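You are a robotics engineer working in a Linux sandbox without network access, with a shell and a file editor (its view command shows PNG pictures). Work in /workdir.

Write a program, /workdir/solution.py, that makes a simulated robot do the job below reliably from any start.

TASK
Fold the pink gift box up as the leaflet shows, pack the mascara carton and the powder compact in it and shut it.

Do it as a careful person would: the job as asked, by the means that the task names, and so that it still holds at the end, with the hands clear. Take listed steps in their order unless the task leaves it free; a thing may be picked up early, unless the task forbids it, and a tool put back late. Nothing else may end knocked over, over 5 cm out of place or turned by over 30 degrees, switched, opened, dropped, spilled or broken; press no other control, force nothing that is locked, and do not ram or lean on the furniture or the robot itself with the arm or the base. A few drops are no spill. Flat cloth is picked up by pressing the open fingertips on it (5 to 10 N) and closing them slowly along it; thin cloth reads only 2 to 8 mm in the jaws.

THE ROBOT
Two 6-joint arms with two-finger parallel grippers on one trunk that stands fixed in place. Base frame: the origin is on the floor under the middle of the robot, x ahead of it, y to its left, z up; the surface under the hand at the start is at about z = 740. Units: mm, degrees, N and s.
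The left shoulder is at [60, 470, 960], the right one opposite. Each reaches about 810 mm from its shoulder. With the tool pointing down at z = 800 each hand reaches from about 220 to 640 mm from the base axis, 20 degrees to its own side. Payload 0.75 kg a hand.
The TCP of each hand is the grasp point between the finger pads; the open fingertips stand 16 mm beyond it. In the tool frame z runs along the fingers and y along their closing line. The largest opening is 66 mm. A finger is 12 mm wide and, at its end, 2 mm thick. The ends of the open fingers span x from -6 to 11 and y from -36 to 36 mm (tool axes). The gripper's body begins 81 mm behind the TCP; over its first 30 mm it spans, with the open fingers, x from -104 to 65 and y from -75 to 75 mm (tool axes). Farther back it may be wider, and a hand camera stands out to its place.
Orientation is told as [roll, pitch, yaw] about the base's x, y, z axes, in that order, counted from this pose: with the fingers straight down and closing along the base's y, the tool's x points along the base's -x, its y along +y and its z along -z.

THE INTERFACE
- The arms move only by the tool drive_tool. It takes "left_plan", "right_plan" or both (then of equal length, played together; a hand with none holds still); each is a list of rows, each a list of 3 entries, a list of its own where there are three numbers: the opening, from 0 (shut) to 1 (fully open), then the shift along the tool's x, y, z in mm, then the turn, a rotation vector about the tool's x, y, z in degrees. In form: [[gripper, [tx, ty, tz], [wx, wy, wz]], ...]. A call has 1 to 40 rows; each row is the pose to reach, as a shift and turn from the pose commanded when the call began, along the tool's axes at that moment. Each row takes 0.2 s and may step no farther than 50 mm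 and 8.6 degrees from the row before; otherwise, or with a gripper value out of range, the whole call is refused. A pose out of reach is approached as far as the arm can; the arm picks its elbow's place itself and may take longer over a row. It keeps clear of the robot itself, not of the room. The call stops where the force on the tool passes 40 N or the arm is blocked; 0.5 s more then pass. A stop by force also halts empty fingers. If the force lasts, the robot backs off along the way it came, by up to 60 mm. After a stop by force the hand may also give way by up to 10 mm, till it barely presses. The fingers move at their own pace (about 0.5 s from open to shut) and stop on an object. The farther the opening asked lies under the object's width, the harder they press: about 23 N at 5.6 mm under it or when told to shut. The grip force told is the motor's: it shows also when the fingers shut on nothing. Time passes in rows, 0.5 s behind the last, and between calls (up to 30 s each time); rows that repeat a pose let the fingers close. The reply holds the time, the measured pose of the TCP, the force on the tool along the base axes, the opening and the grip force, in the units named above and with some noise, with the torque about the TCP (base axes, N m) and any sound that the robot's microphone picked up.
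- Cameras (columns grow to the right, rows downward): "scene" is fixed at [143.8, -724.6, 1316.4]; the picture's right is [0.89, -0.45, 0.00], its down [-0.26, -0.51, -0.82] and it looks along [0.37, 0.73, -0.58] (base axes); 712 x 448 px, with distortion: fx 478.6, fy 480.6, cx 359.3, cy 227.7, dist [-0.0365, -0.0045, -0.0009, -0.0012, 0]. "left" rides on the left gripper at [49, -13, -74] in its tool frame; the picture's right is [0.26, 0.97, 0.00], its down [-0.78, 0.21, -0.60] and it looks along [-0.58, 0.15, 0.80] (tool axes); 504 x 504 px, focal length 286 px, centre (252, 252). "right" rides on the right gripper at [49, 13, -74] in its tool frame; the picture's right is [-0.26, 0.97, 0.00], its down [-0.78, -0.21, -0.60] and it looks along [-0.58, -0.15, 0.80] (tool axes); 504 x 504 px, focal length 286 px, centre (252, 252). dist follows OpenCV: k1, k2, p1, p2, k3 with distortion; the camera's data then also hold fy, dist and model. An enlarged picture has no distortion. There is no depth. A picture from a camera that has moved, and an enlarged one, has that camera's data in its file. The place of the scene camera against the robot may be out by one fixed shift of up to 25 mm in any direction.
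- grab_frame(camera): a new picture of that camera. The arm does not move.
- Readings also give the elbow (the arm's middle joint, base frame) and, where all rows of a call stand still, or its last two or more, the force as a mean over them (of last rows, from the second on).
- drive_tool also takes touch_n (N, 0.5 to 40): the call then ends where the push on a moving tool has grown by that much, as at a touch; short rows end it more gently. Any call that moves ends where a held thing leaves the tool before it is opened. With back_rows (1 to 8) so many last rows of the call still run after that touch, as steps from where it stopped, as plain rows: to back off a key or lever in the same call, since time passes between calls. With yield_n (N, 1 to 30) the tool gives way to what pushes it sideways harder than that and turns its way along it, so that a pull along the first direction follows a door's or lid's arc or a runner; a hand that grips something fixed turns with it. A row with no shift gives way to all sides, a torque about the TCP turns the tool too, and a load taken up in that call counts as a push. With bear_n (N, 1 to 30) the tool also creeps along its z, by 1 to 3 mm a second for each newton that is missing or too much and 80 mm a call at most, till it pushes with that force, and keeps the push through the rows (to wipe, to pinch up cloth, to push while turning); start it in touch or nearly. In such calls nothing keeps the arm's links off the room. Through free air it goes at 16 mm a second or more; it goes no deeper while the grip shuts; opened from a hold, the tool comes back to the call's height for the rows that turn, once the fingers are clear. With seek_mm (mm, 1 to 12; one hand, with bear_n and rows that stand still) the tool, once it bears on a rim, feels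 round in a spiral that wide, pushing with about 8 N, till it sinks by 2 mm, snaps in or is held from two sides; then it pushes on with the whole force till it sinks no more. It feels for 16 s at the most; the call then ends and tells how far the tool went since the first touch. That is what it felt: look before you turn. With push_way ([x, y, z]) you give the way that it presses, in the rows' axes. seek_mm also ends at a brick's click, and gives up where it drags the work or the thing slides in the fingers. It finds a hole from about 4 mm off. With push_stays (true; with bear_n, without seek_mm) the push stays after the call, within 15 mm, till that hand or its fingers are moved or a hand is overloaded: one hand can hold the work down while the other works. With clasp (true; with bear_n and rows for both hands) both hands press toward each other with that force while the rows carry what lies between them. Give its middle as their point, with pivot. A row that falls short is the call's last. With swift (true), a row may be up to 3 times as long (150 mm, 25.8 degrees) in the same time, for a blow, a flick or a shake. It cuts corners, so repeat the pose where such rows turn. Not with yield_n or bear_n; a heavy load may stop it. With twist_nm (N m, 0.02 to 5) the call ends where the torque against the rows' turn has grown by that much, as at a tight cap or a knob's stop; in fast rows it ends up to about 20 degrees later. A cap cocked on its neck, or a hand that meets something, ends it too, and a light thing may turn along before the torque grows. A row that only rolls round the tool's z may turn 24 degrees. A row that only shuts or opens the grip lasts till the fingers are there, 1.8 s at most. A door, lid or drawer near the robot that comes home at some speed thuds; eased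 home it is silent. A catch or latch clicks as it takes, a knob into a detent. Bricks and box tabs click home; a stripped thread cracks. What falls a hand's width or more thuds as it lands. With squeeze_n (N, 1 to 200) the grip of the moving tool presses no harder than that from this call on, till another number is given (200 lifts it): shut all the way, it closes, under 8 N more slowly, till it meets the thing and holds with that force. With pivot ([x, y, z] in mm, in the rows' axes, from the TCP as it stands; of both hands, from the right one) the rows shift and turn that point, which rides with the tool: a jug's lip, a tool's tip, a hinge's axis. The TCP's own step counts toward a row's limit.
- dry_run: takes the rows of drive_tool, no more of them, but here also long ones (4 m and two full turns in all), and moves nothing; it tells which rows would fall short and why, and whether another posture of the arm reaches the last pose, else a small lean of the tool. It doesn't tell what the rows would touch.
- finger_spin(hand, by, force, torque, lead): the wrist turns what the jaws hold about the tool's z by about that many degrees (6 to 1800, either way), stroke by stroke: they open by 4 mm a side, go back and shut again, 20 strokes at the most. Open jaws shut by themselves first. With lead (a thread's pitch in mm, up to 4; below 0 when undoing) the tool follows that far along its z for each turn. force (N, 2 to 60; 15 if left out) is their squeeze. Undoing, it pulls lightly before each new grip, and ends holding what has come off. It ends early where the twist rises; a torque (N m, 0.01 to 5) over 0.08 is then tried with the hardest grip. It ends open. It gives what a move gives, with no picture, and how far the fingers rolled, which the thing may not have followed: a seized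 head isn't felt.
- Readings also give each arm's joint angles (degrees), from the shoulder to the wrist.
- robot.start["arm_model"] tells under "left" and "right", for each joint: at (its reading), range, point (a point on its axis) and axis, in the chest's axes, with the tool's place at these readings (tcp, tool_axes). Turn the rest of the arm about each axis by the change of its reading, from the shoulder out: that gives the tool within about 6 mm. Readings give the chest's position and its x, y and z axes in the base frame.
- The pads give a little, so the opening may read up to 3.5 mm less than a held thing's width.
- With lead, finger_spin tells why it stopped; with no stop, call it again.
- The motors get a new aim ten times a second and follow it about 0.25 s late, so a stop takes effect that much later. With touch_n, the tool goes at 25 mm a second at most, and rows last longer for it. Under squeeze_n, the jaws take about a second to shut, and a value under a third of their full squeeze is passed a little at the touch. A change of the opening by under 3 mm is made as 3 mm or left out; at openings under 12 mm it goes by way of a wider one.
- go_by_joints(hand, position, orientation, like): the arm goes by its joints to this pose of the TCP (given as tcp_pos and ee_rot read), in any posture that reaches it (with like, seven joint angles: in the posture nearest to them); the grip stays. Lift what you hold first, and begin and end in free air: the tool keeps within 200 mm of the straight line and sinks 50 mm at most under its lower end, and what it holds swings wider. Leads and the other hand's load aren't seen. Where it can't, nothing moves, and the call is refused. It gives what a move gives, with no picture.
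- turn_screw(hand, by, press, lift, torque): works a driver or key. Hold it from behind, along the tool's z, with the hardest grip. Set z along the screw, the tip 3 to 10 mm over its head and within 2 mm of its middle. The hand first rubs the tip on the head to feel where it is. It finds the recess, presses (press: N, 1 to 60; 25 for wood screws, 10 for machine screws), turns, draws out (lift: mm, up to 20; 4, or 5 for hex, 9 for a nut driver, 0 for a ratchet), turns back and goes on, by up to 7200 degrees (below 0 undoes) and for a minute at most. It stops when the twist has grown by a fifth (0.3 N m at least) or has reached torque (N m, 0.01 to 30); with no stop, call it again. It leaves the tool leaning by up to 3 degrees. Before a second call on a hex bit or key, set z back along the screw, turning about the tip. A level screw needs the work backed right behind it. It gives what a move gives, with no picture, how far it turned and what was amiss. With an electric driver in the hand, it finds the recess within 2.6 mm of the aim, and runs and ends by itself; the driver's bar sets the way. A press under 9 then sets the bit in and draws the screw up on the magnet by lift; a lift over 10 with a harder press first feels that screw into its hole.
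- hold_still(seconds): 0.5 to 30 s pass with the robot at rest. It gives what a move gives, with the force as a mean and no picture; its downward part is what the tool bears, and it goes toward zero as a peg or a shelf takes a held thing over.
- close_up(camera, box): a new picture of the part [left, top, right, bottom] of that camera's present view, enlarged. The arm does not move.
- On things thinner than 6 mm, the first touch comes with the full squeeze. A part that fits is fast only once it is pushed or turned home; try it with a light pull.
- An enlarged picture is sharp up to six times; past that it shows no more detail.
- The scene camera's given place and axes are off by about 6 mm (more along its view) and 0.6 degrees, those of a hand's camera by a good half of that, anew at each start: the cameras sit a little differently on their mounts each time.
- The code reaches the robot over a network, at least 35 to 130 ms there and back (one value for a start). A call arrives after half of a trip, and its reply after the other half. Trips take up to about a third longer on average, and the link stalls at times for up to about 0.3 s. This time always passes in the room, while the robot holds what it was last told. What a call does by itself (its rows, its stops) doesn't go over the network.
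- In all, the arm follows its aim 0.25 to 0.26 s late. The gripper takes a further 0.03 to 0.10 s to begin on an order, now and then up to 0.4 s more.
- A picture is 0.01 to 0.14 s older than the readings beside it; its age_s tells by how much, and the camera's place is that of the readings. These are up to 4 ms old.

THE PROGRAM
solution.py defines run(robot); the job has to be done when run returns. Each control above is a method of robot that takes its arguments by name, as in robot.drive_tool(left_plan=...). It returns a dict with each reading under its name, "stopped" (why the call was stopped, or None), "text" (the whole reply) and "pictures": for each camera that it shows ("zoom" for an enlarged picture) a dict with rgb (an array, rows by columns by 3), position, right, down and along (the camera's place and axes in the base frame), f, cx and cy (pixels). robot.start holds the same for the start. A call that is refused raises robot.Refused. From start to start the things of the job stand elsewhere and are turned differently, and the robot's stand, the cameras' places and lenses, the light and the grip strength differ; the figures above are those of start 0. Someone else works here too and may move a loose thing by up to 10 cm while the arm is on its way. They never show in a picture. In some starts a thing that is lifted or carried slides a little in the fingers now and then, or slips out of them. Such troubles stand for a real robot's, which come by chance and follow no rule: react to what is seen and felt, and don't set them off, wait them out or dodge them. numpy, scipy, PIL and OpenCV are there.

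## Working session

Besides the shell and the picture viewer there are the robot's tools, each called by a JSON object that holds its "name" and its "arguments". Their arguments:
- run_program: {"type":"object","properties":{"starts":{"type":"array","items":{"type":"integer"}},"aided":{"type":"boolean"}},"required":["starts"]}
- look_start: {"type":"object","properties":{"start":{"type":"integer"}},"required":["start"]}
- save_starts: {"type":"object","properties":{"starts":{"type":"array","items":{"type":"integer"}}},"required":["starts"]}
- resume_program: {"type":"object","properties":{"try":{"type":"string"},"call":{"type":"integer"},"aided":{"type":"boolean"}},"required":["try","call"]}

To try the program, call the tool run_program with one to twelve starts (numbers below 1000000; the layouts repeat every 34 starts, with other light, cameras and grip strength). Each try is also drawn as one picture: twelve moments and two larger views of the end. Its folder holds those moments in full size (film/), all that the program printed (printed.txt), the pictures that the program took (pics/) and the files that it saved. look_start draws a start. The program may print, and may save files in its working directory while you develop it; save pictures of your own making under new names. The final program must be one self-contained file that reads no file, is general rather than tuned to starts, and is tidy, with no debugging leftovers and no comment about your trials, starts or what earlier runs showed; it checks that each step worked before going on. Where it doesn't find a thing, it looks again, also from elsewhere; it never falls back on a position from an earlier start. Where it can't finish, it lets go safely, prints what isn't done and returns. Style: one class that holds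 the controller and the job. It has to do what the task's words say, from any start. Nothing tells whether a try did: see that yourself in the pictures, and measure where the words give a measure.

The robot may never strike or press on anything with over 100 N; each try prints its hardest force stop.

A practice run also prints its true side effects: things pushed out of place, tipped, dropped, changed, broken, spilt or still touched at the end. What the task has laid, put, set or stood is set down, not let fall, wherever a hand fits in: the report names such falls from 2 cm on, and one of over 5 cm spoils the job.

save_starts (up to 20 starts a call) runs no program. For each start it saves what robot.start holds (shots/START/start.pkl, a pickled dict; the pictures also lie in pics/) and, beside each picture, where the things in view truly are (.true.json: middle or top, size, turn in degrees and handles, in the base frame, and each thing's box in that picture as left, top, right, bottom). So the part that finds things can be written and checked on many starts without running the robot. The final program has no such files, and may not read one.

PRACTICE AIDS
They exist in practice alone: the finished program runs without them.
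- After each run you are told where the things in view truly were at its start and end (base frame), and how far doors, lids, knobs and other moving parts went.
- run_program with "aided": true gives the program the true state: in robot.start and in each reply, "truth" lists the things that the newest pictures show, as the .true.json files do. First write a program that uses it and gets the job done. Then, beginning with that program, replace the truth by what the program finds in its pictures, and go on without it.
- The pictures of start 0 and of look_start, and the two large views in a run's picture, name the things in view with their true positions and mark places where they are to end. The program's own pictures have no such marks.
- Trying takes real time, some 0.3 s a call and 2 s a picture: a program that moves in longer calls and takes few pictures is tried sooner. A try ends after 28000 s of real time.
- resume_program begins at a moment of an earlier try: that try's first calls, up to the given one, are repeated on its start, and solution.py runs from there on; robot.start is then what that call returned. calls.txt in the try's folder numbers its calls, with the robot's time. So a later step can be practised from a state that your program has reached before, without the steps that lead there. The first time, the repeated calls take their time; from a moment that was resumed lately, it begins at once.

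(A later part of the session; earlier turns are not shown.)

```bash
cd /workdir; cat src/30_calib.py src/35_survey.py
```

```text
    # ---------------------------------------------------------------- seeing

    def shoot(self, camera):
        picture = dict(self.robot.grab_frame(camera=camera)["pictures"][camera], camera=camera)
        if camera in HANDS:
            picture["joints"], picture["opening"] = self.read_joints(camera), self.width(camera)
        return self.posed(picture)

    def posed(self, picture):
        """Adds the camera's pose in the room to a picture, as far as that is known by now."""
        camera = picture["camera"]
        if camera in HANDS:
            picture["pose"] = self.tool_at(camera, picture["joints"]) @ self.arms[camera].mount
        else:
            picture["pose"] = camera_pose(picture)
        return picture

    def unhidden(self, picture):
        """1 for each pixel that the camera's own fingers don't hide."""
        if picture["camera"] not in HANDS:
            return np.ones(picture["rgb"].shape[:2], np.float32)
        tool = picture["pose"] @ inverse(self.arms[picture["camera"]].mount)
        fingers = silhouette(picture, np.split(carry(tool, finger_points(picture["opening"])), 2))
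        return 1 - cv2.dilate(fingers, np.ones((13, 13))).astype(np.float32)

    def card_against_table(self, picture):
        """1 where a pixel shows pink card, -1 where it shows the table's wood, and 0 for all else."""
        pink, warm = tints(picture)
        card = self.warmth[picture["camera"]]
        wood = ramp(warm, card, card + 0.15) * ramp(pink, 0.17, 0.07) * ramp(pink, -0.3, -0.15)
        return (ramp(pink, 0.12, 0.22) * ramp(warm, card - 0.25, card - 0.15) - wood) * self.unhidden(picture)

    def thing_against_ground(self, picture, name):
        """1 where a pixel shows the carton's teal or the compact's gold, -1 where it shows wood or card."""
        pink, warm = tints(picture)
        card, green = self.warmth[picture["camera"]], ramp(pink, -0.15, -0.3)
        hue = ramp(warm, card - 0.05, card + 0.1) if THINGS[name].round else ramp(warm, card - 0.2, card - 0.35)
        return green * hue * self.unhidden(picture) - (1 - green) * np.abs(self.card_against_table(picture))

    @staticmethod
    def edge_offsets(image, pixels, normals, radius, width=0.75):
        """Where, along each normal, the image falls most steeply: offsets in pixels and the height of the fall."""
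        gap = int(round(8 * width))
        steps = np.arange(-radius - width, radius + width + 0.01, 0.25)
        profile = sample(image, pixels[:, None] + normals[:, None] * steps[None, :, None])
        fall = profile[:, :-gap] - profile[:, gap:]
        steps = (steps[:-gap] + steps[gap:]) / 2
        whole = np.isfinite(fall).all(1) if radius < 5 else np.isfinite(fall).any(1)
        fall = np.nan_to_num(fall)
        best = (fall * np.exp(-0.5 * (steps / (1.5 * radius)) ** 2)).argmax(1)
        height = fall[np.arange(len(best)), best]
        weights = np.clip(fall - 0.6 * height[:, None], 0, None) * (np.abs(steps - steps[best][:, None]) < 2) + 1e-9
        inside = (best > 0) & (best < len(steps) - 1)
        return (weights * steps).sum(1) / weights.sum(1), height * (whole & inside)

    @staticmethod
    def picture_normals(picture, camera, points, tangents, outward):
        pixels = project(picture, camera, points)
        along = project(picture, camera, points + tangents) - pixels
        normals = along[:, ::-1] * (1, -1) / (np.linalg.norm(along, axis=1, keepdims=True) + 1e-9)
        return pixels, normals * np.sign(((project(picture, camera, points + outward) - pixels) * normals).sum(1))[:, None]

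    def fit_mount(self, hand, pictures):
        """Finds how the hand's camera sits on its mount from the edges of the open fingers."""
        arm = self.arms[hand]
        image = -np.max([p["rgb"][..., 0] for p in pictures], axis=0).astype(np.float32)
        image = -np.log(30 - cv2.GaussianBlur(image, (0, 0), 0.7))
        points, tangents, outward = [], [], []
        for mirror in ((1, 1, 1), (1, -1, 1)):
            for (a, b), away in zip(FINGER_EDGES * mirror, (X, Z, -X)):
                points += [a + share * (b - a) for share in np.linspace(0.15, 0.85, 14)]
                tangents += [unit(b - a)] * 14
                outward += [away] * 14
        points, tangents, outward = np.array(points), np.array(tangents), np.array(outward)
        change = np.zeros(6)
        for radius in (24, 12, 6, 3):
            pixels, normals = self.picture_normals(pictures[0], arm.mount @ nudge(change), points, tangents, outward)
            offsets, height = self.edge_offsets(image if radius > 3 else -np.exp(-image), pixels, normals, radius, 1.0)
            found, good = pixels + normals * offsets[:, None], height > 0.15

            def misfit(x):
                error = ((project(pictures[0], arm.mount @ nudge(x), points) - found) * normals).sum(1)
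                return np.r_[softened(error[good], radius / 6), x[:3] / 8, x[3:] * 3]
            change = least_squares(misfit, change).x
        error = np.median(np.abs(misfit(change)))
        arm.mount = arm.mount @ nudge(change)
        return error

    @staticmethod
    def outline_points(spacing=3.0):
        """Points along the flat blank's cut edges, with their tangents and outward directions."""
        points, tangents = [], []
        for polygon in (OUTLINE, SLOT, SLOT[::-1] * (-1, 1)):
            for a, b in zip(polygon, np.roll(polygon, -1, 0)):
                count = int(np.linalg.norm(b - a) / spacing)
                points += [(*(a + (b - a) * (k + 0.5) / count), BOARD) for k in range(count)]
                tangents += [(*unit(b - a), 0)] * count
        return np.array(points), np.array(tangents), np.cross(tangents, Z)

    @staticmethod
    def colour_maps(picture):
        """How pink and how blue each pixel is; the robot's own dark parts are blanked out."""
        smooth = cv2.GaussianBlur(picture["rgb"].astype(np.float32), (0, 0), 0.7)
        logs = np.log(smooth + 8)
        pink, blue = logs[..., 0] + logs[..., 2] - 2 * logs[..., 1], smooth[..., 2].copy()
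        dark = (smooth[..., 0] < 0.42 * np.percentile(smooth[..., 0], 85)).astype(np.uint8)
        dark = cv2.dilate(cv2.morphologyEx(dark, cv2.MORPH_OPEN, np.ones((11, 11))), np.ones((7, 7))) > 0
        pink[dark], blue[dark] = np.nan, np.nan
        return pink, blue

    def match_blank(self, picture, box, radii=(35, 25, 15, 9, 6, 4, 3, 2.5)):
        """Moves the camera's pose till the flat blank's outline lies on the picture; returns the edges found."""
        points, tangents, outward = self.outline_points()
        pink, blue = self.colour_maps(picture)
        camera = inverse(box) @ picture["pose"]
        for radius in radii:
            pixels, normals = self.picture_normals(picture, camera, points, tangents, outward)
            offsets, height = (self.edge_offsets(pink, pixels, normals, radius, 1.0) if radius > 5 else
                               self.edge_offsets(blue, pixels, normals, radius))
            good = height > (0.15 if radius > 5 else 14)
            if good.sum() < 60:
                return None
            edges = SimpleNamespace(points=points[good], normals=normals[good], picture=picture,
                                    found=(pixels + normals * offsets[:, None])[good])
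            fit = least_squares(lambda x: np.r_[self.edge_misfit(edges, camera @ nudge(x)), x * np.repeat((0.1, 0.4), 3)], np.zeros(6),
                                loss="cauchy", f_scale=radius / 6)
            camera = camera @ nudge(fit.x)
        edges.camera, change = camera, inverse(box @ camera) @ picture["pose"]
        near = np.linalg.norm(change[:3, 3]) < 70 and np.linalg.norm(rotation_vector(change)) < 12
        return edges if near and (np.abs(self.edge_misfit(edges, camera)) < 0.8).mean() > 0.7 else None

    @staticmethod
    def edge_misfit(edges, camera):
        return ((project(edges.picture, camera, edges.points) - edges.found) * edges.normals).sum(1)

    def fit_arms(self, views):
        """Fits the arms' joint offsets and base shifts, and the blank's place, to the hands' views of the blank.

        Returns by how many pixels the worst view is still out."""
        guess, mounts = self.box, {hand: self.arms[hand].mount for hand in HANDS}
        spread = np.r_[50, 50, 10, np.tile([1, 0.5, 0.5, 3, 3, 3, 1.5, 1, 1.5, 0.3, 0.3, 0.3, 0.3, 0.3, 0.3], 2)]

        def misfit(x, scale):
            for k, hand in enumerate(HANDS):
                arm, part = self.arms[hand], x[3 + 15 * k:18 + 15 * k]
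                arm.offsets, arm.shift = part[:6], part[6:9]
                arm.mount = pose(TIP) @ nudge(part[9:]) @ pose(-TIP) @ mounts[hand]
            self.box = guess @ nudge(np.r_[x[:2], 0, 0, 0, x[2]])
            errors = [self.edge_misfit(edges, inverse(self.box) @ self.tool_at(hand, edges.picture["joints"])
                                       @ self.arms[hand].mount) for hand, edges in views]
            return np.r_[0.5 * softened(np.concatenate(errors), scale), x / spread]
        x = np.r_[0, 0, 0, np.concatenate([np.r_[self.arms[h].offsets, self.arms[h].shift, [0] * 6] for h in HANDS])]
        for scale in (10.0, 0.8):
            x = least_squares(misfit, x, x_scale=spread, max_nfev=12, args=(scale,)).x
        misfit(x, 10.0)
        return max(np.median(np.abs(self.edge_misfit(edges, inverse(self.box) @ self.posed(edges.picture)["pose"])))
                   for _, edges in views)


    # ---------------------------------------------------------------- getting to know the table

    def viewpoint(self, hand, target, yaw=0, lean=(25, 0), distance=330):
        """A pose in reach whose camera sees the target above the fingertips; the tool leans toward its shoulder."""
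        mount = self.arms[hand].mount
        sight = unit(mount[:3, :3] @ (0, -0.35, 1))
        for extra in range(0, 45, 5):
            rotation = turn(X, -SIDE[hand] * (lean[0] + extra)) @ turn(Y, lean[1] - extra / 2) @ turn(Z, yaw) @ DOWN
            view = placed(target, rotation, mount[:3, 3] + distance * sight)
            if self.reaches(hand, view) is not None:
                return view
        return None

    def rest(self, hand):
        return placed((300, SIDE[hand] * 280, 1000), DOWN)

    def tour(self, hand):
        """Pictures of the blank from several sides."""
        pictures, side = [], SIDE[hand]
        middle = np.clip(carry(self.box, (0, 30, 0)), (380, -230, TABLE), (480, 50, TABLE))
        for place, yaw, lean, distance in (((0, 60), 0, (10, 0), 330), ((0, 50), -70, (15, 10), 270),
                                           ((20, 0), -30, (35, -15), 250), ((-30, 20), 20, (0, 15), 250),
                                           ((0, 0), 75, (25, 0), 270)):
            view = self.viewpoint(hand, middle + (place[0], side * place[1], 0), side * yaw, lean, distance)
            if view is not None:
                self.play({hand: self.swing(hand, view)})
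                pictures.append(self.shoot(hand))
        self.play({hand: self.swing(hand, self.rest(hand))})
        return pictures + [self.shoot(hand)]

    def find_blank(self, pictures):
        evidence = sum(from_above(picture, self.card_against_table(picture)) for picture in pictures)
        self.box, _ = best_match(np.clip(evidence, -1, 1), lambda points: inside(OUTLINE, points), range(0, 360, 4))

    def calibrate(self, pictures):
        """Fits both arms to their views of the flat blank; tells whether all views agree."""
        for hand in HANDS:
            own = [picture for picture in pictures if picture["camera"] == hand]
            self.fit_mount(hand, own)
            pink, warm = np.concatenate([tints(picture) for picture in own], axis=1)
            self.warmth[hand] = float(np.median(warm[pink > 0.25])) if (pink > 0.25).any() else self.warmth[hand]
        for _ in range(2):
            matches = [(picture["camera"], self.match_blank(self.posed(picture), self.box)) for picture in pictures]
            views = [(hand, edges) for hand, edges in matches if edges]
            if min(sum(seen_by == hand for seen_by, _ in views) for hand in HANDS) < 3:
                return False
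            misfit = self.fit_arms(views)
        print("calibrated", len(views), misfit)
        for hand, arm in self.arms.items():
            arm.aim = self.tool_at(hand, arm.joints)
        return misfit < 3

    def survey(self):
        """Finds the flat blank and fits the arms to it; returns the pictures taken of it."""
        for hand in HANDS:
            self.withdraw(hand)
        pictures = [self.shoot(camera) for camera in CAMERAS]
        for _ in range(3):
            self.find_blank(pictures)
            pictures = self.tour("left") + self.tour("right")
            if self.calibrate(pictures):
                return [self.posed(picture) for picture in pictures]
            pictures.append(self.shoot("scene"))
        raise self.Stuck("the flat box wasn't found")

    def map_table(self, pictures):
        """Maps the table's top, and what stands on it or beside it apart from the box and the two things."""
        seen = sum(from_above(picture, self.unhidden(picture)) for picture in pictures)
        wood = sum(from_above(picture, self.card_against_table(picture) < -0.5) for picture in pictures)
        blank = distance_to(covered(self.box, OUTLINE)) < 7
        free = cv2.morphologyEx(((wood > 0.5 + 0.15 * seen) | blank).astype(np.uint8), cv2.MORPH_OPEN, np.ones((3, 3)))
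        labels = cv2.connectedComponents(free, connectivity=4)[1]
        free = labels == labels[cells(self.box[:3, 3])]
        near, left = np.percentile(MAP[free & ~blank], (0.3, 99.7), axis=0)[(0, 1), (0, 1)]
        self.table = (MAP[..., 0] > near) & (MAP[..., 1] < left)
        for name in THINGS:
            self.find_thing(name, pictures)
            free |= distance_to(covered(self.things[name], THINGS[name].outline)) < 30
        rim = (MAP[..., 0] < near + 12) | (np.abs(MAP[..., 1] - left - 15) < 30)
        taken = (~free & ~rim & (seen > 0.9)).astype(np.uint8)
        self.obstacles = cv2.morphologyEx(taken, cv2.MORPH_OPEN, np.ones((4, 4))) > 0
        self.clearance = distance_to(self.obstacles) - distance_to(~self.obstacles)

    # ---------------------------------------------------------------- following the box and the things

    def box_evidence(self, picture):
        """Two images: 1 for card and -1 for what can't be the box; and how much each pixel looks like a cut edge."""
        smooth = cv2.GaussianBlur(picture["rgb"].astype(np.float32), (0, 0), 1.2) + 8
        faces, visible = self.card_against_table(picture), self.unhidden(picture)
        bright = smooth.mean(2) / np.percentile(smooth.mean(2)[faces > 0.5] if (faces > 0.5).any() else smooth, 75)
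        dips = cv2.morphologyEx(np.log(smooth[..., 0] / smooth[..., 1]), cv2.MORPH_BLACKHAT,
                                cv2.getStructuringElement(cv2.MORPH_ELLIPSE, (11, 11)))
        rims = ramp(dips, 0.02, 0.16) * ramp(bright, 0.35, 0.55) * visible
        pale = ramp(bright, 0.8, 1.0) * np.clip(1 - np.abs(faces), 0, 1) * ramp(tints(picture)[0], -0.2, -0.1) * visible
        faces = faces * ramp(bright, 0.2, 0.3) - 0.5 * pale
        return np.maximum(faces, 2 * rims - 1).astype(np.float32), cv2.GaussianBlur(rims.astype(np.float32), (0, 0), 1.2)

    def see(self, pictures, panels=()):
        """Fits the box's place, and the angles of the named panels, to the pictures.

        Returns the share of the card in view that the fit leaves unexplained."""
        views = [(picture, *self.box_evidence(picture)) for picture in pictures]
        start = np.r_[0, 0, 0, [self.angles[name] for name in panels]]
        spans = np.array([(-200, 200), (-200, 200), (-90, 90), *[PANELS[name].span for name in panels]])

        def state(x):
            return slid(self.box, x, MIDDLE), {**self.angles, **dict(zip(panels, np.clip(x, *spans.T)[3:]))}

        def score(x):
            box, angles = state(x)
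            solids, costs = box_solids(box, angles), np.r_[15, 15, 20, [0.3] * len(panels)]
            return sum(overlap(picture, faces, solids) + 5 * rim_match(picture, rims, box, angles)
                       for picture, faces, rims in views) - costs @ np.abs(x - start)
        x, steps = start.copy(), np.r_[1, 1, 0.4, [2] * len(panels)]
        for scales in ((4, 2, 1), (2, 1, 0.5)):
            for k in range(3, len(x)):
                x = max((x, *(np.r_[x[:k], angle, x[k + 1:]] for angle in np.arange(*spans[k], 3))), key=score)
            x = climb(score, x, steps, scales)
        self.box, self.angles = state(x)
        wrong = whole = 1.0
        for picture, faces, _ in views:
            mask = silhouette(picture, box_solids(self.box, self.angles))
            around = cv2.dilate(mask, np.ones((61, 61))) > mask
            wrong += np.maximum(-faces, 0)[mask > 0].sum() + np.maximum(faces, 0)[around].sum()
            whole += np.abs(faces)[mask > 0].sum()
        return wrong / whole

    def watch(self, hand, target, *view):
        """Takes the hand up to where its camera sees the target, and takes a picture."""
        place = self.viewpoint(hand, target, *view)
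        self.go(hand, self.rest(hand) if place is None else place, OPEN)
        self.arms[hand].watching = True
        return self.shoot(hand)

    def look(self, hand, *panels):
        """Looks at the box and the named panels; if that doesn't explain the picture, at all panels and all around."""
        lid_up = self.angles["back wall"] > AJAR
        hand = "left" if lid_up else hand
        along = 0 if lid_up else np.mean([PANELS[name].shape[:, 1].mean() for name in panels or ("floor",)])
        known = dict(self.angles)
        for _ in range(3):
            target = carry(self.box, (0, 0.7 * along - SIDE[hand] * 20, 0))
            picture = self.watch(hand, target, 80 * SIDE[hand], (25, 0), 360 if lid_up else 320)
            if self.see([picture], panels) < 0.07 or self.see([picture], list(PANELS)[1:]) < 0.1:
                return
            self.angles = dict(known)
            self.search_box()
        raise self.Stuck("the box can't be made out")

    def search_box(self):
        """Finds the box roughly, after it has been moved."""
        for hand in HANDS:
            self.withdraw(hand)
        middle = np.clip(carry(self.box, MIDDLE), (350, -250, TABLE), (480, 100, TABLE))
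        pictures = [self.shoot("scene")] + [self.watch(hand, middle, 0, (15, 0), 400) for hand in HANDS]
        evidence = sum(from_above(picture, self.card_against_table(picture)) for picture in pictures)
        hulls = [cv2.convexHull(solid[:, :2].astype(np.float32))[:, 0] for solid in box_solids(np.eye(4), self.angles)]
        self.box, _ = best_match(np.clip(evidence, -1, 1), lambda points: np.any([inside(hull, points) for hull in hulls], 0),
                                 heading(self.box) + np.arange(-60, 61, 5))
        self.see(pictures[1:])

    def confirm(self, hand):
        """Makes sure, from close above, that the box is still where it was seen."""
        box = self.box
        unexplained, change = self.see([self.shoot(hand)]), inverse(box) @ self.box
        self.box = box
        if unexplained > 0.15 or np.linalg.norm(change[:2, 3]) > 14 or abs(heading(change)) > 6:
            raise self.Halted("the box isn't where it was")

    def spot_thing(self, name, picture):
        """The thing's frame as one picture shows it, and how well it matches."""
        thing, evidence = THINGS[name], self.thing_against_ground(picture, name)
        tinted = np.maximum(evidence, 0)
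        region = distance_to(self.table & (MAP[..., 1] > -150)) < np.where(MAP[..., 0] < 540, 110, 25)
        frame, _ = best_match(from_above(picture, tinted, THING_HEIGHT) * region,
                              lambda points: inside(thing.outline, points) - 2.0 * thing.round * inside(CORE, points),
                              [0] if thing.round else range(0, 180, 10))
        floor = pose(BOARD * Z * self.in_box(frame))
        solid = carry(floor, prism(thing.outline, THING_HEIGHT)[thing.round * len(thing.outline):])
        core = carry(floor, prism(CORE, THING_HEIGHT)[len(CORE):])

        def match(place, image, against=2):
            return (overlap(picture, image, [carry(place, solid)])
                    - against * thing.round * overlap(picture, image, [carry(place, core)]))
        frame = slid(frame, climb(lambda x: match(slid(frame, x), evidence), np.zeros(3), (1, 1, 1.5 * (not thing.round))))
        mask = silhouette(picture, [carry(frame, solid)])
        cut_off = mask[[0, -1]].any() or mask[:, [0, -1]].any()
        return frame, 0.0 if cut_off else match(frame, tinted) / (match(frame, np.ones_like(tinted), 1) + 1)

    def in_box(self, frame):
        return bool((np.abs(carry(inverse(self.box), frame[:3, 3])[:2]) < (75, 60)).all())

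    def find_thing(self, name, pictures=()):
        """Looks for the thing in the pictures; then where it was, where the scene camera sees it, and all around."""
        def views():
            yield from sorted(pictures, key=lambda picture: picture["camera"] != "left")
            places = [self.things[name][:2, 3]] if name in self.things else []
            for place in (*places, None, self.box[:2, 3], (320, 200), (520, 200), (520, 0), (320, 0), (450, -150)):
                place = self.spot_thing(name, self.shoot("scene"))[0][:2, 3] if place is None else place
                yield self.watch("left", np.array([max(place[0], 300), place[1], TABLE]), 0, (10, 0), 280)
        for picture in views():
            frame, score = self.spot_thing(name, picture)
            if score > 0.5:
                self.things[name] = frame
                return
        raise self.Stuck(f"the {name} wasn't found")
```

```bash
cd /workdir; cat src/39_move.py; cat dev/tx.py dev/ed.py
```

```text
    # ---------------------------------------------------------------- laying the work out

    def clear_place(self, place, reach):
        """The place, or one nearer to the robot, that leaves so much room on the far side of the box."""
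        zone, inland = border(rectangle(-reach, 0, -140, 240)), distance_to(~self.table) > 15
        for back in range(0, 60, 3):
            box = on_table(place[0] - back, place[1], 180)
            if not ((self.clearance < 4) & inland)[cells(carry(box, zone))].any():
                break
        return box

    def lies_at(self, goal, slack=1.0):
        change = inverse(goal) @ self.box
        return (np.abs([*change[:2, 3], heading(change)]) < slack * np.array([4.5, 8, 2.5])).all()

    def route(self, goal):
        """Close poses from the blank's place to the goal; where something is in the way, it backs off first."""
        edge = np.concatenate([carry(folded(name, self.angles), border(PANELS[name].shape)) for name in PANELS])

        def between(first, last):
            distance = np.linalg.norm(carry(last, MIDDLE) - carry(first, MIDDLE))
            count = int(max(distance / 6, abs(heading(inverse(first) @ last)) / 1.5)) + 1
            return [blend(first, last, k / count, MIDDLE) for k in range(1, count + 1)]

        def room(poses):
            return min(self.clearance[cells(carry(box, edge))].min() for box in poses)
        wanted, options = min(12, room([self.box, goal]) - 2), []
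        for back in sorted(((x, y) for x in range(0, -200, -10) for y in range(0, 90, 15)), key=np.linalg.norm):
            stops = [self.box, pose((*back, 0)) @ self.box, pose((*back, 0)) @ goal, goal]
            poses = [self.box] + [box for first, last in zip(stops, stops[1:]) for box in between(first, last)]
            options.append((room(poses[::2]), poses))
            if options[-1][0] >= wanted:
                break
        return max(options, key=lambda option: option[0])[1]

    def can_press(self, hand, points):
        """Whether the hand, leaning toward its own side, can press on the blank at each of the points."""
        wrists = points + (0, SIDE[hand] * 105, 0)
        reach = np.linalg.norm((wrists - self.arms[hand].chain.points[0])[..., :2], axis=-1)
        room = (self.clearance[cells(points)] > 55) & ((self.clearance[cells(wrists)] > 25) | (hand == "left"))
        return room & (reach < 570) & (points[..., 0] > PLATFORM_EDGE + 115) & self.table[cells(points - 20 * X)]

    def plan_drag(self, goal):
        """Spots for the hands to press on, and the part of the way to the goal that they can take the blank."""
        spots = np.array([(u, v, 0) for u in (0, -55, 55) for v in (-155, -95, -40, 30, 95, 160, 215)]
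                         + [(u, v, 0) for u in (-108, 108) for v in (-95, -30, 30, 95)], float)
        if self.angles["far side"] > AJAR:
            spots = spots[spots[:, 0] == 0]
        if self.angles["front wall"] + self.angles["wall top"] > AJAR:
            spots = spots[spots[:, 1] > -66]
        poses = [box for box in self.route(goal) if abs(heading(inverse(self.box) @ box)) < 46]
        tracks = np.array([carry(box, spots) for box in poses])
        left, right = (self.can_press(hand, tracks) for hand in HANDS)
        apart = tracks[:, :, None, 1] - tracks[:, None, :, 1] > 125
        runs = np.cumprod(left[:, :, None] & right[:, None, :] & apart, axis=0).sum(0)
        oddness = (np.abs(np.linalg.norm(spots[:, None] - spots, axis=2) - 310)
                   + np.add.outer(*[np.abs(spots[:, 0]) + np.abs(spots[:, 1] - 53) / 4] * 2))
        first, second = np.unravel_index(np.argmax(runs - oddness / 200), runs.shape)
        if abs(heading(inverse(self.box) @ goal)) > 1.8 and runs[first, second] >= min(len(poses), 8):
            return {"left": spots[first], "right": spots[second]}, poses[:runs[first, second]]
        poses = self.route(pose(carry(goal, MIDDLE) - carry(self.box, MIDDLE)) @ self.box)
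        tracks = np.array([carry(box, spots) for box in poses])
        runs = np.array([np.cumprod(self.can_press(hand, tracks), axis=0).sum(0) for hand in HANDS])
        hand, spot = np.unravel_index(np.argmax(runs - np.linalg.norm(spots - MIDDLE, axis=1) / 60), runs.shape)
        if runs[hand, spot] < 2:
            raise self.Stuck("the flat box can't be slid to where both hands reach it")
        return {HANDS[hand]: spots[spot]}, poses[:runs[hand, spot]]

    def drag(self, goal):
        """Presses on the blank and slides it toward the goal; it takes both hands to turn it."""
        spots, poses = self.plan_drag(goal)
        tracks = {hand: np.array([carry(box, spot) for box in poses]) for hand, spot in spots.items()}
        steps = {hand: np.diff(track, axis=0) for hand, track in tracks.items()}
        longest = np.max([np.linalg.norm(step, axis=1, keepdims=True) for step in steps.values()], axis=0) + 0.01
        paths = {}
        for hand in HANDS:
            if hand not in spots:
                self.withdraw(hand)
        for hand, track in sorted(tracks.items(), reverse=True):
            self.press(hand, track[0, :2], (-90 * SIDE[hand], -26, 0), 0.0, 10, on_table(0, 0, 0))
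            shares = steps[hand] / longest
            downs = np.maximum(5, 13 * np.linalg.norm(shares, axis=1))
            paths[hand] = [(pose(point - track[0]) @ self.arms[hand].aim, 0.0, down * (0.5 * share - Z))
                           for point, share, down in zip(track[1:], shares, downs)]
        starts = {hand: self.error(hand) for hand in paths}
        self.play(paths)
        self.settle(starts, (1, 1, 0))
        self.play({hand: [(self.arms[hand].aim, 0.0, 0 * Z)] + self.path(hand, [pose(10 * Z) @ self.arms[hand].aim], 4)
                   for hand in paths})
        self.box = poses[-1]
        self.withdraw("left")
        self.look("right")

    def take_front(self):
        """Takes the tray by its double front wall."""
        self.go("left", self.put((0, -63.2, 26), (0, 0, 0)), 34.0, confirm=True)
        self.grip("left", 0.0, squeeze_n=200)
        if not 4 < self.width("left") < 13:
            raise self.Halted("the hand didn't get hold of the front wall")

    def slide(self, goal):
        """Slides the tray to the goal by its front wall."""
        self.withdraw("right")
        self.take_front()
        self.move("left", pose(Z) @ goal @ inverse(self.box) @ self.arms["left"].aim, step=8)
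        self.box = goal
        self.grip("left", 34.0)
        self.withdraw("left")
        self.look("right")

    def bring(self, goal):
        self.station, move = goal, self.slide if self.angles["front wall"] > 80 else self.drag
        self.insist("the box isn't in its place", lambda: self.lies_at(goal), lambda attempt: move(goal), 14)

    # ---------------------------------------------------------------- handling the two things

    def others(self, name):
        """How far each cell of the map is from the other thing."""
        return distance_to(np.any([covered(place, THINGS[other].outline)
                                   for other, place in self.things.items() if other != name], axis=0))

    def grasps(self, name, frame, headings, leans):
        """The stances in reach that can take the thing where it lies in the frame, each with how cramped it is."""
        tray = distance_to(covered(self.box, PANELS["floor"].shape)) + 999 * (self.angles["front wall"] < AJAR)
        gaps, found = np.minimum(self.others(name), tray - 12 + 999 * self.in_box(frame)), []
        for stance in ((facing, lean, 0) for facing in headings for lean in leans):
            tool = self.put((0, 0, 3), stance, frame=frame)
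            joints, body = self.reaches("left", tool), carry(tool, BODY)
            if (joints is None or self.reaches("left", pose(105 * Z) @ tool) is None
                    or body[:, 0].min() < PLATFORM_EDGE + 15 or (tray[cells(body)] < 10)[body[:, 2] < TABLE + 62].any()):
                continue
            room = self.clearance[cells(body - 0.3 * np.outer(body[:, 2] - TABLE, X))].min()
            fingers = carry(tool, [TIP + (0, side * (THINGS[name].width / 2 + 10), 0) for side in (1, -1)])
            found.append((max(0, 30 - room) + 4 * max(0, PLATFORM_EDGE + 60 - body[:, 0].min()) + 0.6 * abs(stance[1])
                          + 5 * max(0, 16 - gaps[cells(fingers)].min()) + 0.05 * abs(joints[5]), stance))
        return found

    def parking(self, name):
        """A free place for the thing beside the work, near to where it lies and well within reach."""
        thing, found = THINGS[name], []
        room = np.minimum.reduce([self.work_gaps, self.others(name) - 8, self.clearance]).astype(np.float32)
        reach = np.linalg.norm((MAP - self.arms["left"].chain.points[0])[..., :2], axis=-1)
        allowed = (distance_to(~self.table) > 6) & (MAP[..., 0] > PLATFORM_EDGE + 100)
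        costs = np.linalg.norm(MAP - self.things[name][:3, 3], axis=-1) / 8 + np.maximum(reach - 550, 0) + 1e4 * ~allowed
        around = MAP[:31, :31] - MAP[15, 15]
        for yaw in [0] if thing.round else range(0, 180, 15):
            margin = cv2.erode(room, inside(thing.outline, around @ turn(Z, yaw)).astype(np.uint8))
            cost = costs + 2 * np.maximum(18 - margin, 0) + 1e3 * np.maximum(10 - margin, 0)
            found.append((cost.min(), *MAP.reshape(-1, 3)[cost.argmin(), :2], yaw))
        return on_table(*min(found)[1:])

    def draw_in(self, name):
        """Slides a thing that no grasp reaches to a better place, with the fingertips on its top."""
        top = pose((THING_HEIGHT - BOARD) * Z) @ self.things[name]
        shift = (self.parking(name) - self.things[name])[:3, 3]
        shift *= min(1, 70 / (np.linalg.norm(shift) + 1))
        firsts, lasts = (self.grasps(name, frame, range(0, 360, 30), (-34, -17)) for frame in (top, pose(shift) @ top))
        stances = [(cost + more, first) for cost, first in firsts for more, last in lasts if first == last]
        if not stances:
            raise self.Stuck(f"the {name} is out of reach")
        start = self.put((0, 0, 4), min(stances)[1], frame=top)
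        self.go("left", pose(10 * Z) @ start, 0.0)
        self.move("left", start, step=3, push=-6 * Z)
        if self.error("left")[2] > -7:
            self.move("left", pose(shift) @ start, step=5, push=-6 * Z)
        self.leave("left")

    def transfer(self, name, goal, headings, attempt):
        """Takes a thing with the left hand and sets it down on the goal, or else brings it nearer."""
        thing, frame = THINGS[name], self.things[name]
        places = self.grasps(name, goal, headings, LEANS)
        choices = sorted((cost + more, first, last) for cost, first in self.grasps(name, frame, thing.headings, LEANS)
                         for more, last in places if first[1] == last[1])
        if choices:
            _, first, last = choices[attempt // 2 % len(choices)]
            if self.pick(name, first):
                self.deliver(name, self.grasp_pose(goal, last))
        else:
            self.draw_in(name)
        self.find_thing(name)

    def grasp_pose(self, frame, stance):
        return self.put((0, 0, 3.5 + 0.1 * abs(stance[1]) + BOARD * self.in_box(frame)), stance, frame=frame)

    def pick(self, name, stance):
        """Grips a thing gently, if a last look from close above shows it in its place."""
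        thing, hand, frame = THINGS[name], "left", self.things[name]
        self.go(hand, self.put((0, 0, 75), stance, frame=frame) @ pose(15 * X), OPEN, 90)
        seen, score = self.spot_thing(name, self.shoot(hand))
        change = inverse(frame) @ seen
        twist = 0 if thing.round else wrapped(2 * heading(change)) / 2
        print("near", name, round(score, 2), change[:2, 3], twist, stance)
        if score < 0.3 or np.linalg.norm(change[:2, 3]) > 15 or abs(twist) > 15:
            return False
        frame = self.things[name] = slid(frame, (*change[:2, 3], twist))
        target = self.grasp_pose(frame, stance)
        self.move(hand, pose(52 * Z) @ target, target, step=10,
                  opening=min(OPEN, thing.width + (10 if self.in_box(frame) else 24)))
        if np.linalg.norm(self.error(hand)) > 7:
            raise self.Halted(f"the hand didn't get down to the {name}")
        self.grip(hand, 0.0, squeeze_n=8)
        self.grip(hand, 0.0)
        if self.width(hand) < 12:
            raise self.Halted("the fingers shut on nothing")
        self.arms[hand].load = carry(inverse(target) @ frame, prism(thing.outline, THING_HEIGHT))
        return True

    def deliver(self, name, target):
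        """Sets the held thing down at the target; if that fails, back where it was."""
        source = self.arms["left"].aim
        try:
            self.set_down(target)
            self.things[name] = target @ inverse(source) @ self.things[name]
            self.things[name][2, 3] = TABLE
        except self.Halted as reason:
            print(f"the {name} wasn't set down: {reason}")
            self.grip("left", 0.0)
            if self.width("left") > 12:
                self.set_down(source)
        self.arms["left"].load = ()
        self.grip("left", OPEN, squeeze_n=200)

    def set_down(self, target):
        self.go("left", pose(9 * Z) @ target, 0.0, 68 if self.angles["front wall"] > AJAR else 32, self.in_box(target))
        self.move("left", pose(-0.5 * Z) @ target, step=2)
        self.arms["left"].load = ()
        self.grip("left", min(OPEN, self.width("left") + 10))
        self.move("left", pose(75 * Z) @ target, step=12)

    def clear_the_way(self, goal):
        """Sets a thing aside if it lies where the box will be slid or folded."""
        front = self.clear_place(FRONT_AT, 150)
        needed = covered(front, rectangle(-92, 92, -200, 300)) | covered(front, rectangle(-18, 18, -222, 0))
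        for box in self.route(goal)[::3] + [goal, self.clear_place(SIDES_AT, 126)]:
            needed |= covered(box, OUTLINE)
        self.work_gaps = distance_to(needed)
        for name, thing in THINGS.items():
            def aside(attempt):
                self.find_thing(name)
                self.transfer(name, self.parking(name), thing.headings, attempt)
            self.insist(f"the {name} is in the way",
                        lambda: self.work_gaps[covered(self.things[name], thing.outline)].min() > 3, aside, 6)

    def pack(self, name):
        thing = THINGS[name]

        def packed():
            corners = carry(inverse(self.box) @ self.things[name], border(thing.outline))
            return (np.abs(corners[:, :2] - (0, 2)) < (76, 62)).all()

        def once(attempt):
            self.look("left")
            self.find_thing(name)
            self.transfer(name, self.box @ pose((*thing.spot, 0)), (thing.heading, thing.heading + 180), attempt)
        self.insist(f"the {name} isn't packed", packed, once, 8)
import sys,re
f,a,b=sys.argv[1],int(sys.argv[2]),int(sys.argv[3]); hands=sys.argv[4] if len(sys.argv)>4 else 'lr'
T=open(f'/workdir/runs/{f}/text.txt').read()
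for m in re.finditer(r'#(\d+) (\w+) (.*?)(?=\n#\d+ |\Z)',T,re.S):
    if a<=int(m[1])<=b and m[2]!='grab_frame':
        g=lambda k:(re.search(k+r': *(\[.*?\]|[-\d.]+)',m[3]) or [0,''])[1].replace(' ','')
        print(m[1],m[2][:5],g(r'\bt'),*[f"{h[0]} {g(h+'_tcp_pos')} F{g(h+'_contact_force')} w{g(h+'_width')}" for h in('left','right') if h[0] in hands])
def sub(f,a,b):
    f='/workdir/'+f; s=open(f).read(); assert s.count(a)>=1,(f,a); open(f,'w').write(s.replace(a,b))
def between(f,a,b,new):
    f='/workdir/'+f; s=open(f).read(); i=s.index(a); j=s.index(b,i) if b else len(s); open(f,'w').write(s[:i]+new+s[j:])
```

```bash
cd /workdir; ls runs | tail -30; grep -n "^#30[5-9]\|^#310" runs/052_start7/text.txt | cut -c1-700; grep -n -B8 -A8 STOP runs/052_start7/log.txt | tail -40
```

```text
048_start23
049_start12
049_start22
049_start26
049_start31
050_start12
050_start15
050_start22
050_start23
050_start26
050_start7
051_start13
051_start20
051_start23
051_start26
051_start7
051_start8
052_start13
052_start20
052_start26
052_start39
052_start55
052_start57
052_start61
052_start7
053_start26
054_start13
055_start26
056_start26
057_start13
4561:#305 drive_tool t: 585.9
4582:#306 grab_frame taken
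4583:#307 hold_still t: 589.5
4604:#308 drive_tool t: 590.5
4624:#309 drive_tool t: 591.2
4648:#310 drive_tool t: 593.4
72-289 l square tip 79,-30,35 err 0,-0,1 F -6,8,-3 w 50 | ns=92 box 385,-38,180 d=-1,-0,0.8 
73-295 l over tip -4,-45,48 err -4,1,10 F -0,-5,11 w 50 | ffe=90 fw=90 iw=24 nfe=90 wt=68 box 385,-38,180 d=-1,-0,0.8 
74-297 l down tip -3,-56,20 err -3,0,6 F 6,-9,5 w 25 | iw=59 wt=98 box 385,-38,180 d=-1,-0,0.8 
75-299 l pinch tip -3,-58,26 err -3,-3,2 F -7,7,-4 w 17 | bw=3 fw=89 iw=86 wt=81 box 385,-38,180 d=-1,-0,0.8 tilt 3
76-301 l rock tip -2,-63,21 err -2,-3,-3 F -8,12,-10 w 10 | bw=0 fw=90 iw=111 wt=69 box 384,-38,180 d=0,-0,0.8 
77-303 l back tip -1,-63,24 err -1,0,-0 F 6,-9,-1 w 8 | bw=1 iw=103 wt=77 box 383,-37,180 d=1,-1,0.8 tilt 1
78-SOUND 305 click, click
79-305 l slid tip 2,-64,4 err 2,-0,-6 F -7,12,14 w 9 | bw=0 iw=100 wt=80 box 383,-37,180 d=1,-1,0.8 
80:STOP 309 stopped in row 1 (right hand): the force on the tool passed its limit at 44 N (the readings are from after the stop); the commanded pose is now the measured one
81-the inner wall's tabs aren't in their slots: stopped in row 1 (right hand): the force on the tool passed its limit at 44 N (the readings are from after the stop); the commanded pose is now the measured one
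82-326 see r fw~87 wt~66 iw~2  | fbe=77 fs=88 iw=100 nbe=77 ns=89 box 382,-30,181 d=1,-2,0.0 
83-== mark rolled call 326 t 617.7 real 675
84-330 l top tip 2,-58,58 err 2,-1,-1 F -4,4,24 w 0 | iw=91 wt=88 box 382,-29,181 d=1,-3,0.0 tilt 1
85-== mark fold_front call 333 t 635.3 real 691
86-346 see r   | iw=89 wt=90 box 377,89,180 d=-0,-1,-0.2 
87-== mark refolded call 346 t 658.4 real 710
88-    edge 5 -0.2 [-0.2  0.   0.1]
```

```bash
cd /workdir; python3 dev/tx.py 052_start7 280 312; grep -n "STOP" runs/05[0-7]*/log.txt | cut -c1-170; sed -n 4604,4650p runs/052_start7/text.txt | cut -c1-200
```

```text
282 drive 546.8 l [462.3,0.4,829.0] F[-8.9,8.5,1.4] w50.0 r [386.6,-98.1,757.7] F[2.9,3.2,30.3] w0.0
283 drive 548.0 l [461.2,-1.6,786.1] F[3.4,-2.3,1.7] w50.0 r [386.6,-98.1,757.7] F[3.5,2.9,29.8] w0.0
284 drive 552.5 l [462.8,-0.0,785.7] F[-11.0,9.0,1.4] w50.0 r [386.5,-98.0,757.7] F[2.9,2.4,28.9] w0.0
286 drive 553.8 l [463.8,-0.4,830.5] F[-1.8,2.1,-4.1] w50.0 r [386.5,-98.0,757.7] F[3.9,2.4,29.2] w0.0
287 drive 555.5 l [305.4,-0.9,830.6] F[5.4,-8.1,-2.8] w50.0 r [386.5,-98.0,757.7] F[4.8,2.0,30.1] w0.0
288 drive 556.7 l [304.2,-0.4,787.4] F[2.4,-1.5,2.5] w50.0 r [386.5,-98.0,757.7] F[3.8,2.5,29.0] w0.0
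289 drive 561.3 l [305.0,-0.4,787.2] F[5.8,-8.0,-2.6] w50.0 r [386.5,-98.0,757.7] F[3.5,3.5,29.1] w0.0
291 drive 563.1 l [304.3,-0.7,865.4] F[-0.2,1.1,-4.5] w50.0 r [386.5,-98.0,757.7] F[3.3,1.9,30.2] w0.0
292 drive 567.3 l [388.5,134.5,876.6] F[5.7,-4.0,-2.8] w14.0 r [386.5,-98.0,757.7] F[3.7,2.9,29.5] w0.0
293 drive 568.9 l [388.5,136.0,807.8] F[1.4,0.1,3.1] w14.0 r [386.5,-98.0,757.7] F[2.8,2.0,28.9] w0.0
294 drive 569.8 l [387.5,115.2,807.4] F[-5.7,3.8,3.1] w14.0 r [386.5,-98.0,757.7] F[3.0,3.2,28.8] w0.0
295 drive 575.5 l [391.2,11.5,800.7] F[0.3,5.1,10.6] w50.5 r [386.6,-98.2,757.7] F[3.8,4.8,30.7] w0.0
297 drive 578.4 l [390.7,14.6,774.1] F[-6.2,9.1,4.8] w25.1 r [386.5,-98.2,757.7] F[4.5,2.4,30.5] w0.0
299 drive 580.0 l [390.2,16.9,780.7] F[6.5,-7.3,-3.6] w16.9 r [386.6,-98.2,758.4] F[1.3,-2.2,33.5] w0.0
301 drive 581.8 l [389.3,23.8,775.3] F[8.3,-12.3,-10.1] w9.7 r [386.0,-98.0,757.9] F[4.5,3.5,22.6] w0.0
303 drive 583.2 l [388.1,21.4,777.8] F[-6.0,8.6,-0.7] w8.4 r [385.5,-97.5,758.0] F[2.0,0.9,31.8] w0.0
305 drive 585.9 l [385.7,22.4,758.4] F[6.9,-11.7,13.6] w9.4 r [385.3,-97.5,757.7] F[3.9,5.1,24.0] w0.0
307 hold_ 589.5 l [385.5,22.2,757.3] F[5.3,-7.9,14.2] w9.0 r [385.2,-97.4,757.7] F[2.3,4.2,23.6] w0.0
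308 drive 590.5 l [385.4,22.5,762.8] F[9.8,-15.8,-9.5] w9.0 r [385.3,-97.4,758.1] F[0.3,-0.5,34.1] w0.0
309 drive 591.2 l [388.1,21.5,771.0] F[-3.0,3.4,1.8] w33.9 r [385.0,-97.6,760.7] F[-1.8,-2.2,0.8] w0.0
310 drive 593.4 l [388.1,21.5,771.0] F[-1.7,1.2,0.2] w45.9 r [385.0,-97.7,760.7] F[-1.0,-1.6,1.8] w0.0
311 drive 594.6 l [386.5,23.5,781.8] F[3.4,-3.1,-3.4] w45.9 r [385.0,-97.7,760.7] F[-3.0,-2.1,1.8] w0.0
312 drive 595.7 l [385.7,24.3,799.8] F[-0.2,2.1,-3.4] w45.9 r [385.0,-97.7,760.7] F[-3.5,-1.3,1.8] w0.0
runs/050_start15/log.txt:74:STOP 323 stopped in row 11 (left hand): the held thing left the tool; the commanded pose is now the measured one
runs/050_start22/log.txt:80:STOP 337 stopped in row 11 (left hand): the held thing left the tool; the commanded pose is now the measured one
runs/050_start23/log.txt:86:STOP 406 stopped in row 11 (left hand): the held thing left the tool; the commanded pose is now the measured one
runs/050_start26/log.txt:78:STOP 338 stopped in row 11 (left hand): the held thing left the tool; the commanded pose is now the measured one
runs/051_start13/log.txt:78:STOP 314 stopped in row 11 (left hand): the held thing left the tool; the commanded pose is now the measured one
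runs/051_start13/log.txt:115:STOP 461 stopped in row 2 (right hand): the force on the tool passed its limit at 40 N (the readings are from after the stop); the commanded 
runs/051_start20/log.txt:78:STOP 321 stopped in row 11 (left hand): the held thing left the tool; the commanded pose is now the measured one
runs/051_start20/log.txt:137:STOP 526 stopped in row 4 (left hand): the force on the tool passed its limit at 40 N (the readings are from after the stop); the commanded p
runs/051_start23/log.txt:80:STOP 355 stopped in row 11 (left hand): the held thing left the tool; the commanded pose is now the measured one
runs/051_start26/log.txt:81:STOP 338 stopped in row 10 (left hand): the force on the tool passed its limit at 40 N (the readings are from after the stop); the commanded p
runs/051_start26/log.txt:102:STOP 415 stopped in row 4 (left hand): the held thing left the tool; the commanded pose is now the measured one
runs/051_start8/log.txt:68:STOP 308 stopped in row 11 (left hand): the held thing left the tool; the commanded pose is now the measured one
runs/052_start13/log.txt:91:STOP 332 stopped in row 11 (left hand): the held thing left the tool; the commanded pose is now the measured one
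runs/052_start13/log.txt:155:STOP 532 stopped in row 9 (left hand): the force on the tool passed its limit at 55 N (the readings are from after the stop); the commanded p
runs/052_start20/log.txt:85:STOP 339 stopped in row 11 (left hand): the held thing left the tool; the commanded pose is now the measured one
runs/052_start26/log.txt:85:STOP 316 stopped in row 11 (left hand): the held thing left the tool; the commanded pose is now the measured one
runs/052_start39/log.txt:70:STOP 257 stopped in row 11 (left hand): the held thing left the tool; the commanded pose is now the measured one
runs/052_start57/log.txt:90:STOP 389 stopped in row 1 (right hand): the force on the tool passed its limit at 40 N (the readings are from after the stop); the commanded p
runs/052_start61/log.txt:85:STOP 357 stopped in row 11 (left hand): the held thing left the tool; the commanded pose is now the measured one
runs/052_start7/log.txt:80:STOP 309 stopped in row 1 (right hand): the force on the tool passed its limit at 44 N (the readings are from after the stop); the commanded po
runs/055_start26/log.txt:5:STOP 316 stopped in row 8 (left hand): the force on the tool passed its limit at 40 N (the readings are from after the stop); the commanded pos
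runs/056_start26/log.txt:5:STOP 316 stopped in row 18 (left hand): the held thing left the tool; the commanded pose is now the measured one
runs/057_start13/log.txt:5:STOP 314 stopped in row 18 (left hand): the held thing left the tool; the commanded pose is now the measured one
runs/057_start13/log.txt:10:STOP 325 stopped in row 1 (right hand): the force on the tool passed its limit at 40 N (the readings are from after the stop); the commanded p
#308 drive_tool t: 590.5
left_tcp_pos: [385.4, 22.5, 762.8]
left_ee_rot: [-0.1, -1.0, 0.9]
left_contact_force: [9.8, -15.8, -9.5]
left_torque: [0.14, -0.03, 0.0]
left_width: 9.0
left_gripper_force: 9.2
left_joint angles: [54.2, 54.2, 0.0, 60.4, -0.8, 64.8, 55.4]
left_elbow: [223.1, 243.9, 1087.1]
right_tcp_pos: [385.3, -97.4, 758.1]
right_ee_rot: [-0.5, 38.1, -93.4]
right_contact_force: [0.3, -0.5, 34.1]
right_torque: [0.11, -0.12, -0.15]
right_width: 0.0
right_gripper_force: 25.5
right_joint angles: [38.0, 38.0, 0.0, 106.6, 74.6, 29.1, 65.5]
right_elbow: [242.9, -327.9, 1160.1]
left joints allow a turn about the tool's z of: [230.0, -120.0]
chest position: [-0.4, -0.1, 959.9]
chest axes: [[1.0, 0.0, 0.0004], [0.0, 1.0, 0.0001], [-0.0004, -0.0001, 1.0]]
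#309 drive_tool t: 591.2
left_tcp_pos: [388.1, 21.5, 771.0]
left_ee_rot: [-0.8, -1.4, 0.9]
left_contact_force: [-3.0, 3.4, 1.8]
left_mean force: [9.21, -15.18, -9.29]
left_torque: [0.1, 0.01, 0.0]
left_width: 33.9
left_gripper_force: 0.1
left_joint angles: [54.1, 53.3, 0.0, 60.5, -0.7, 64.8, 55.2]
left_elbow: [221.8, 247.0, 1092.0]
right_tcp_pos: [385.0, -97.6, 760.7]
right_ee_rot: [-0.5, 38.1, -93.3]
right_contact_force: [-1.8, -2.2, 0.8]
right_mean force: [0.36, -0.11, 32.83]
right_torque: [0.02, -0.04, -0.05]
right_width: 0.0
right_gripper_force: 0.1
right_joint angles: [37.9, 37.6, 0.0, 106.6, 74.1, 29.3, 66.0]
right_elbow: [241.9, -328.1, 1160.9]
left joints allow a turn about the tool's z of: [230.0, -120.0]
chest position: [-0.0, -0.1, 959.9]
chest axes: [[1.0, 0.0, 0.0], [0.0, 1.0, 0.0], [0.0, 0.0, 1.0]]
stops so far: 1, the hardest at 44 N
stopped in row 1 (right hand): the force on the tool passed its limit at 44 N (the readings are from after the stop); the commanded pose is now the measured one
#310 drive_tool t: 593.4
left_tcp_pos: [388.1, 21.5, 771.0]
left_ee_rot: [-0.8, -1.4, 0.9]
```

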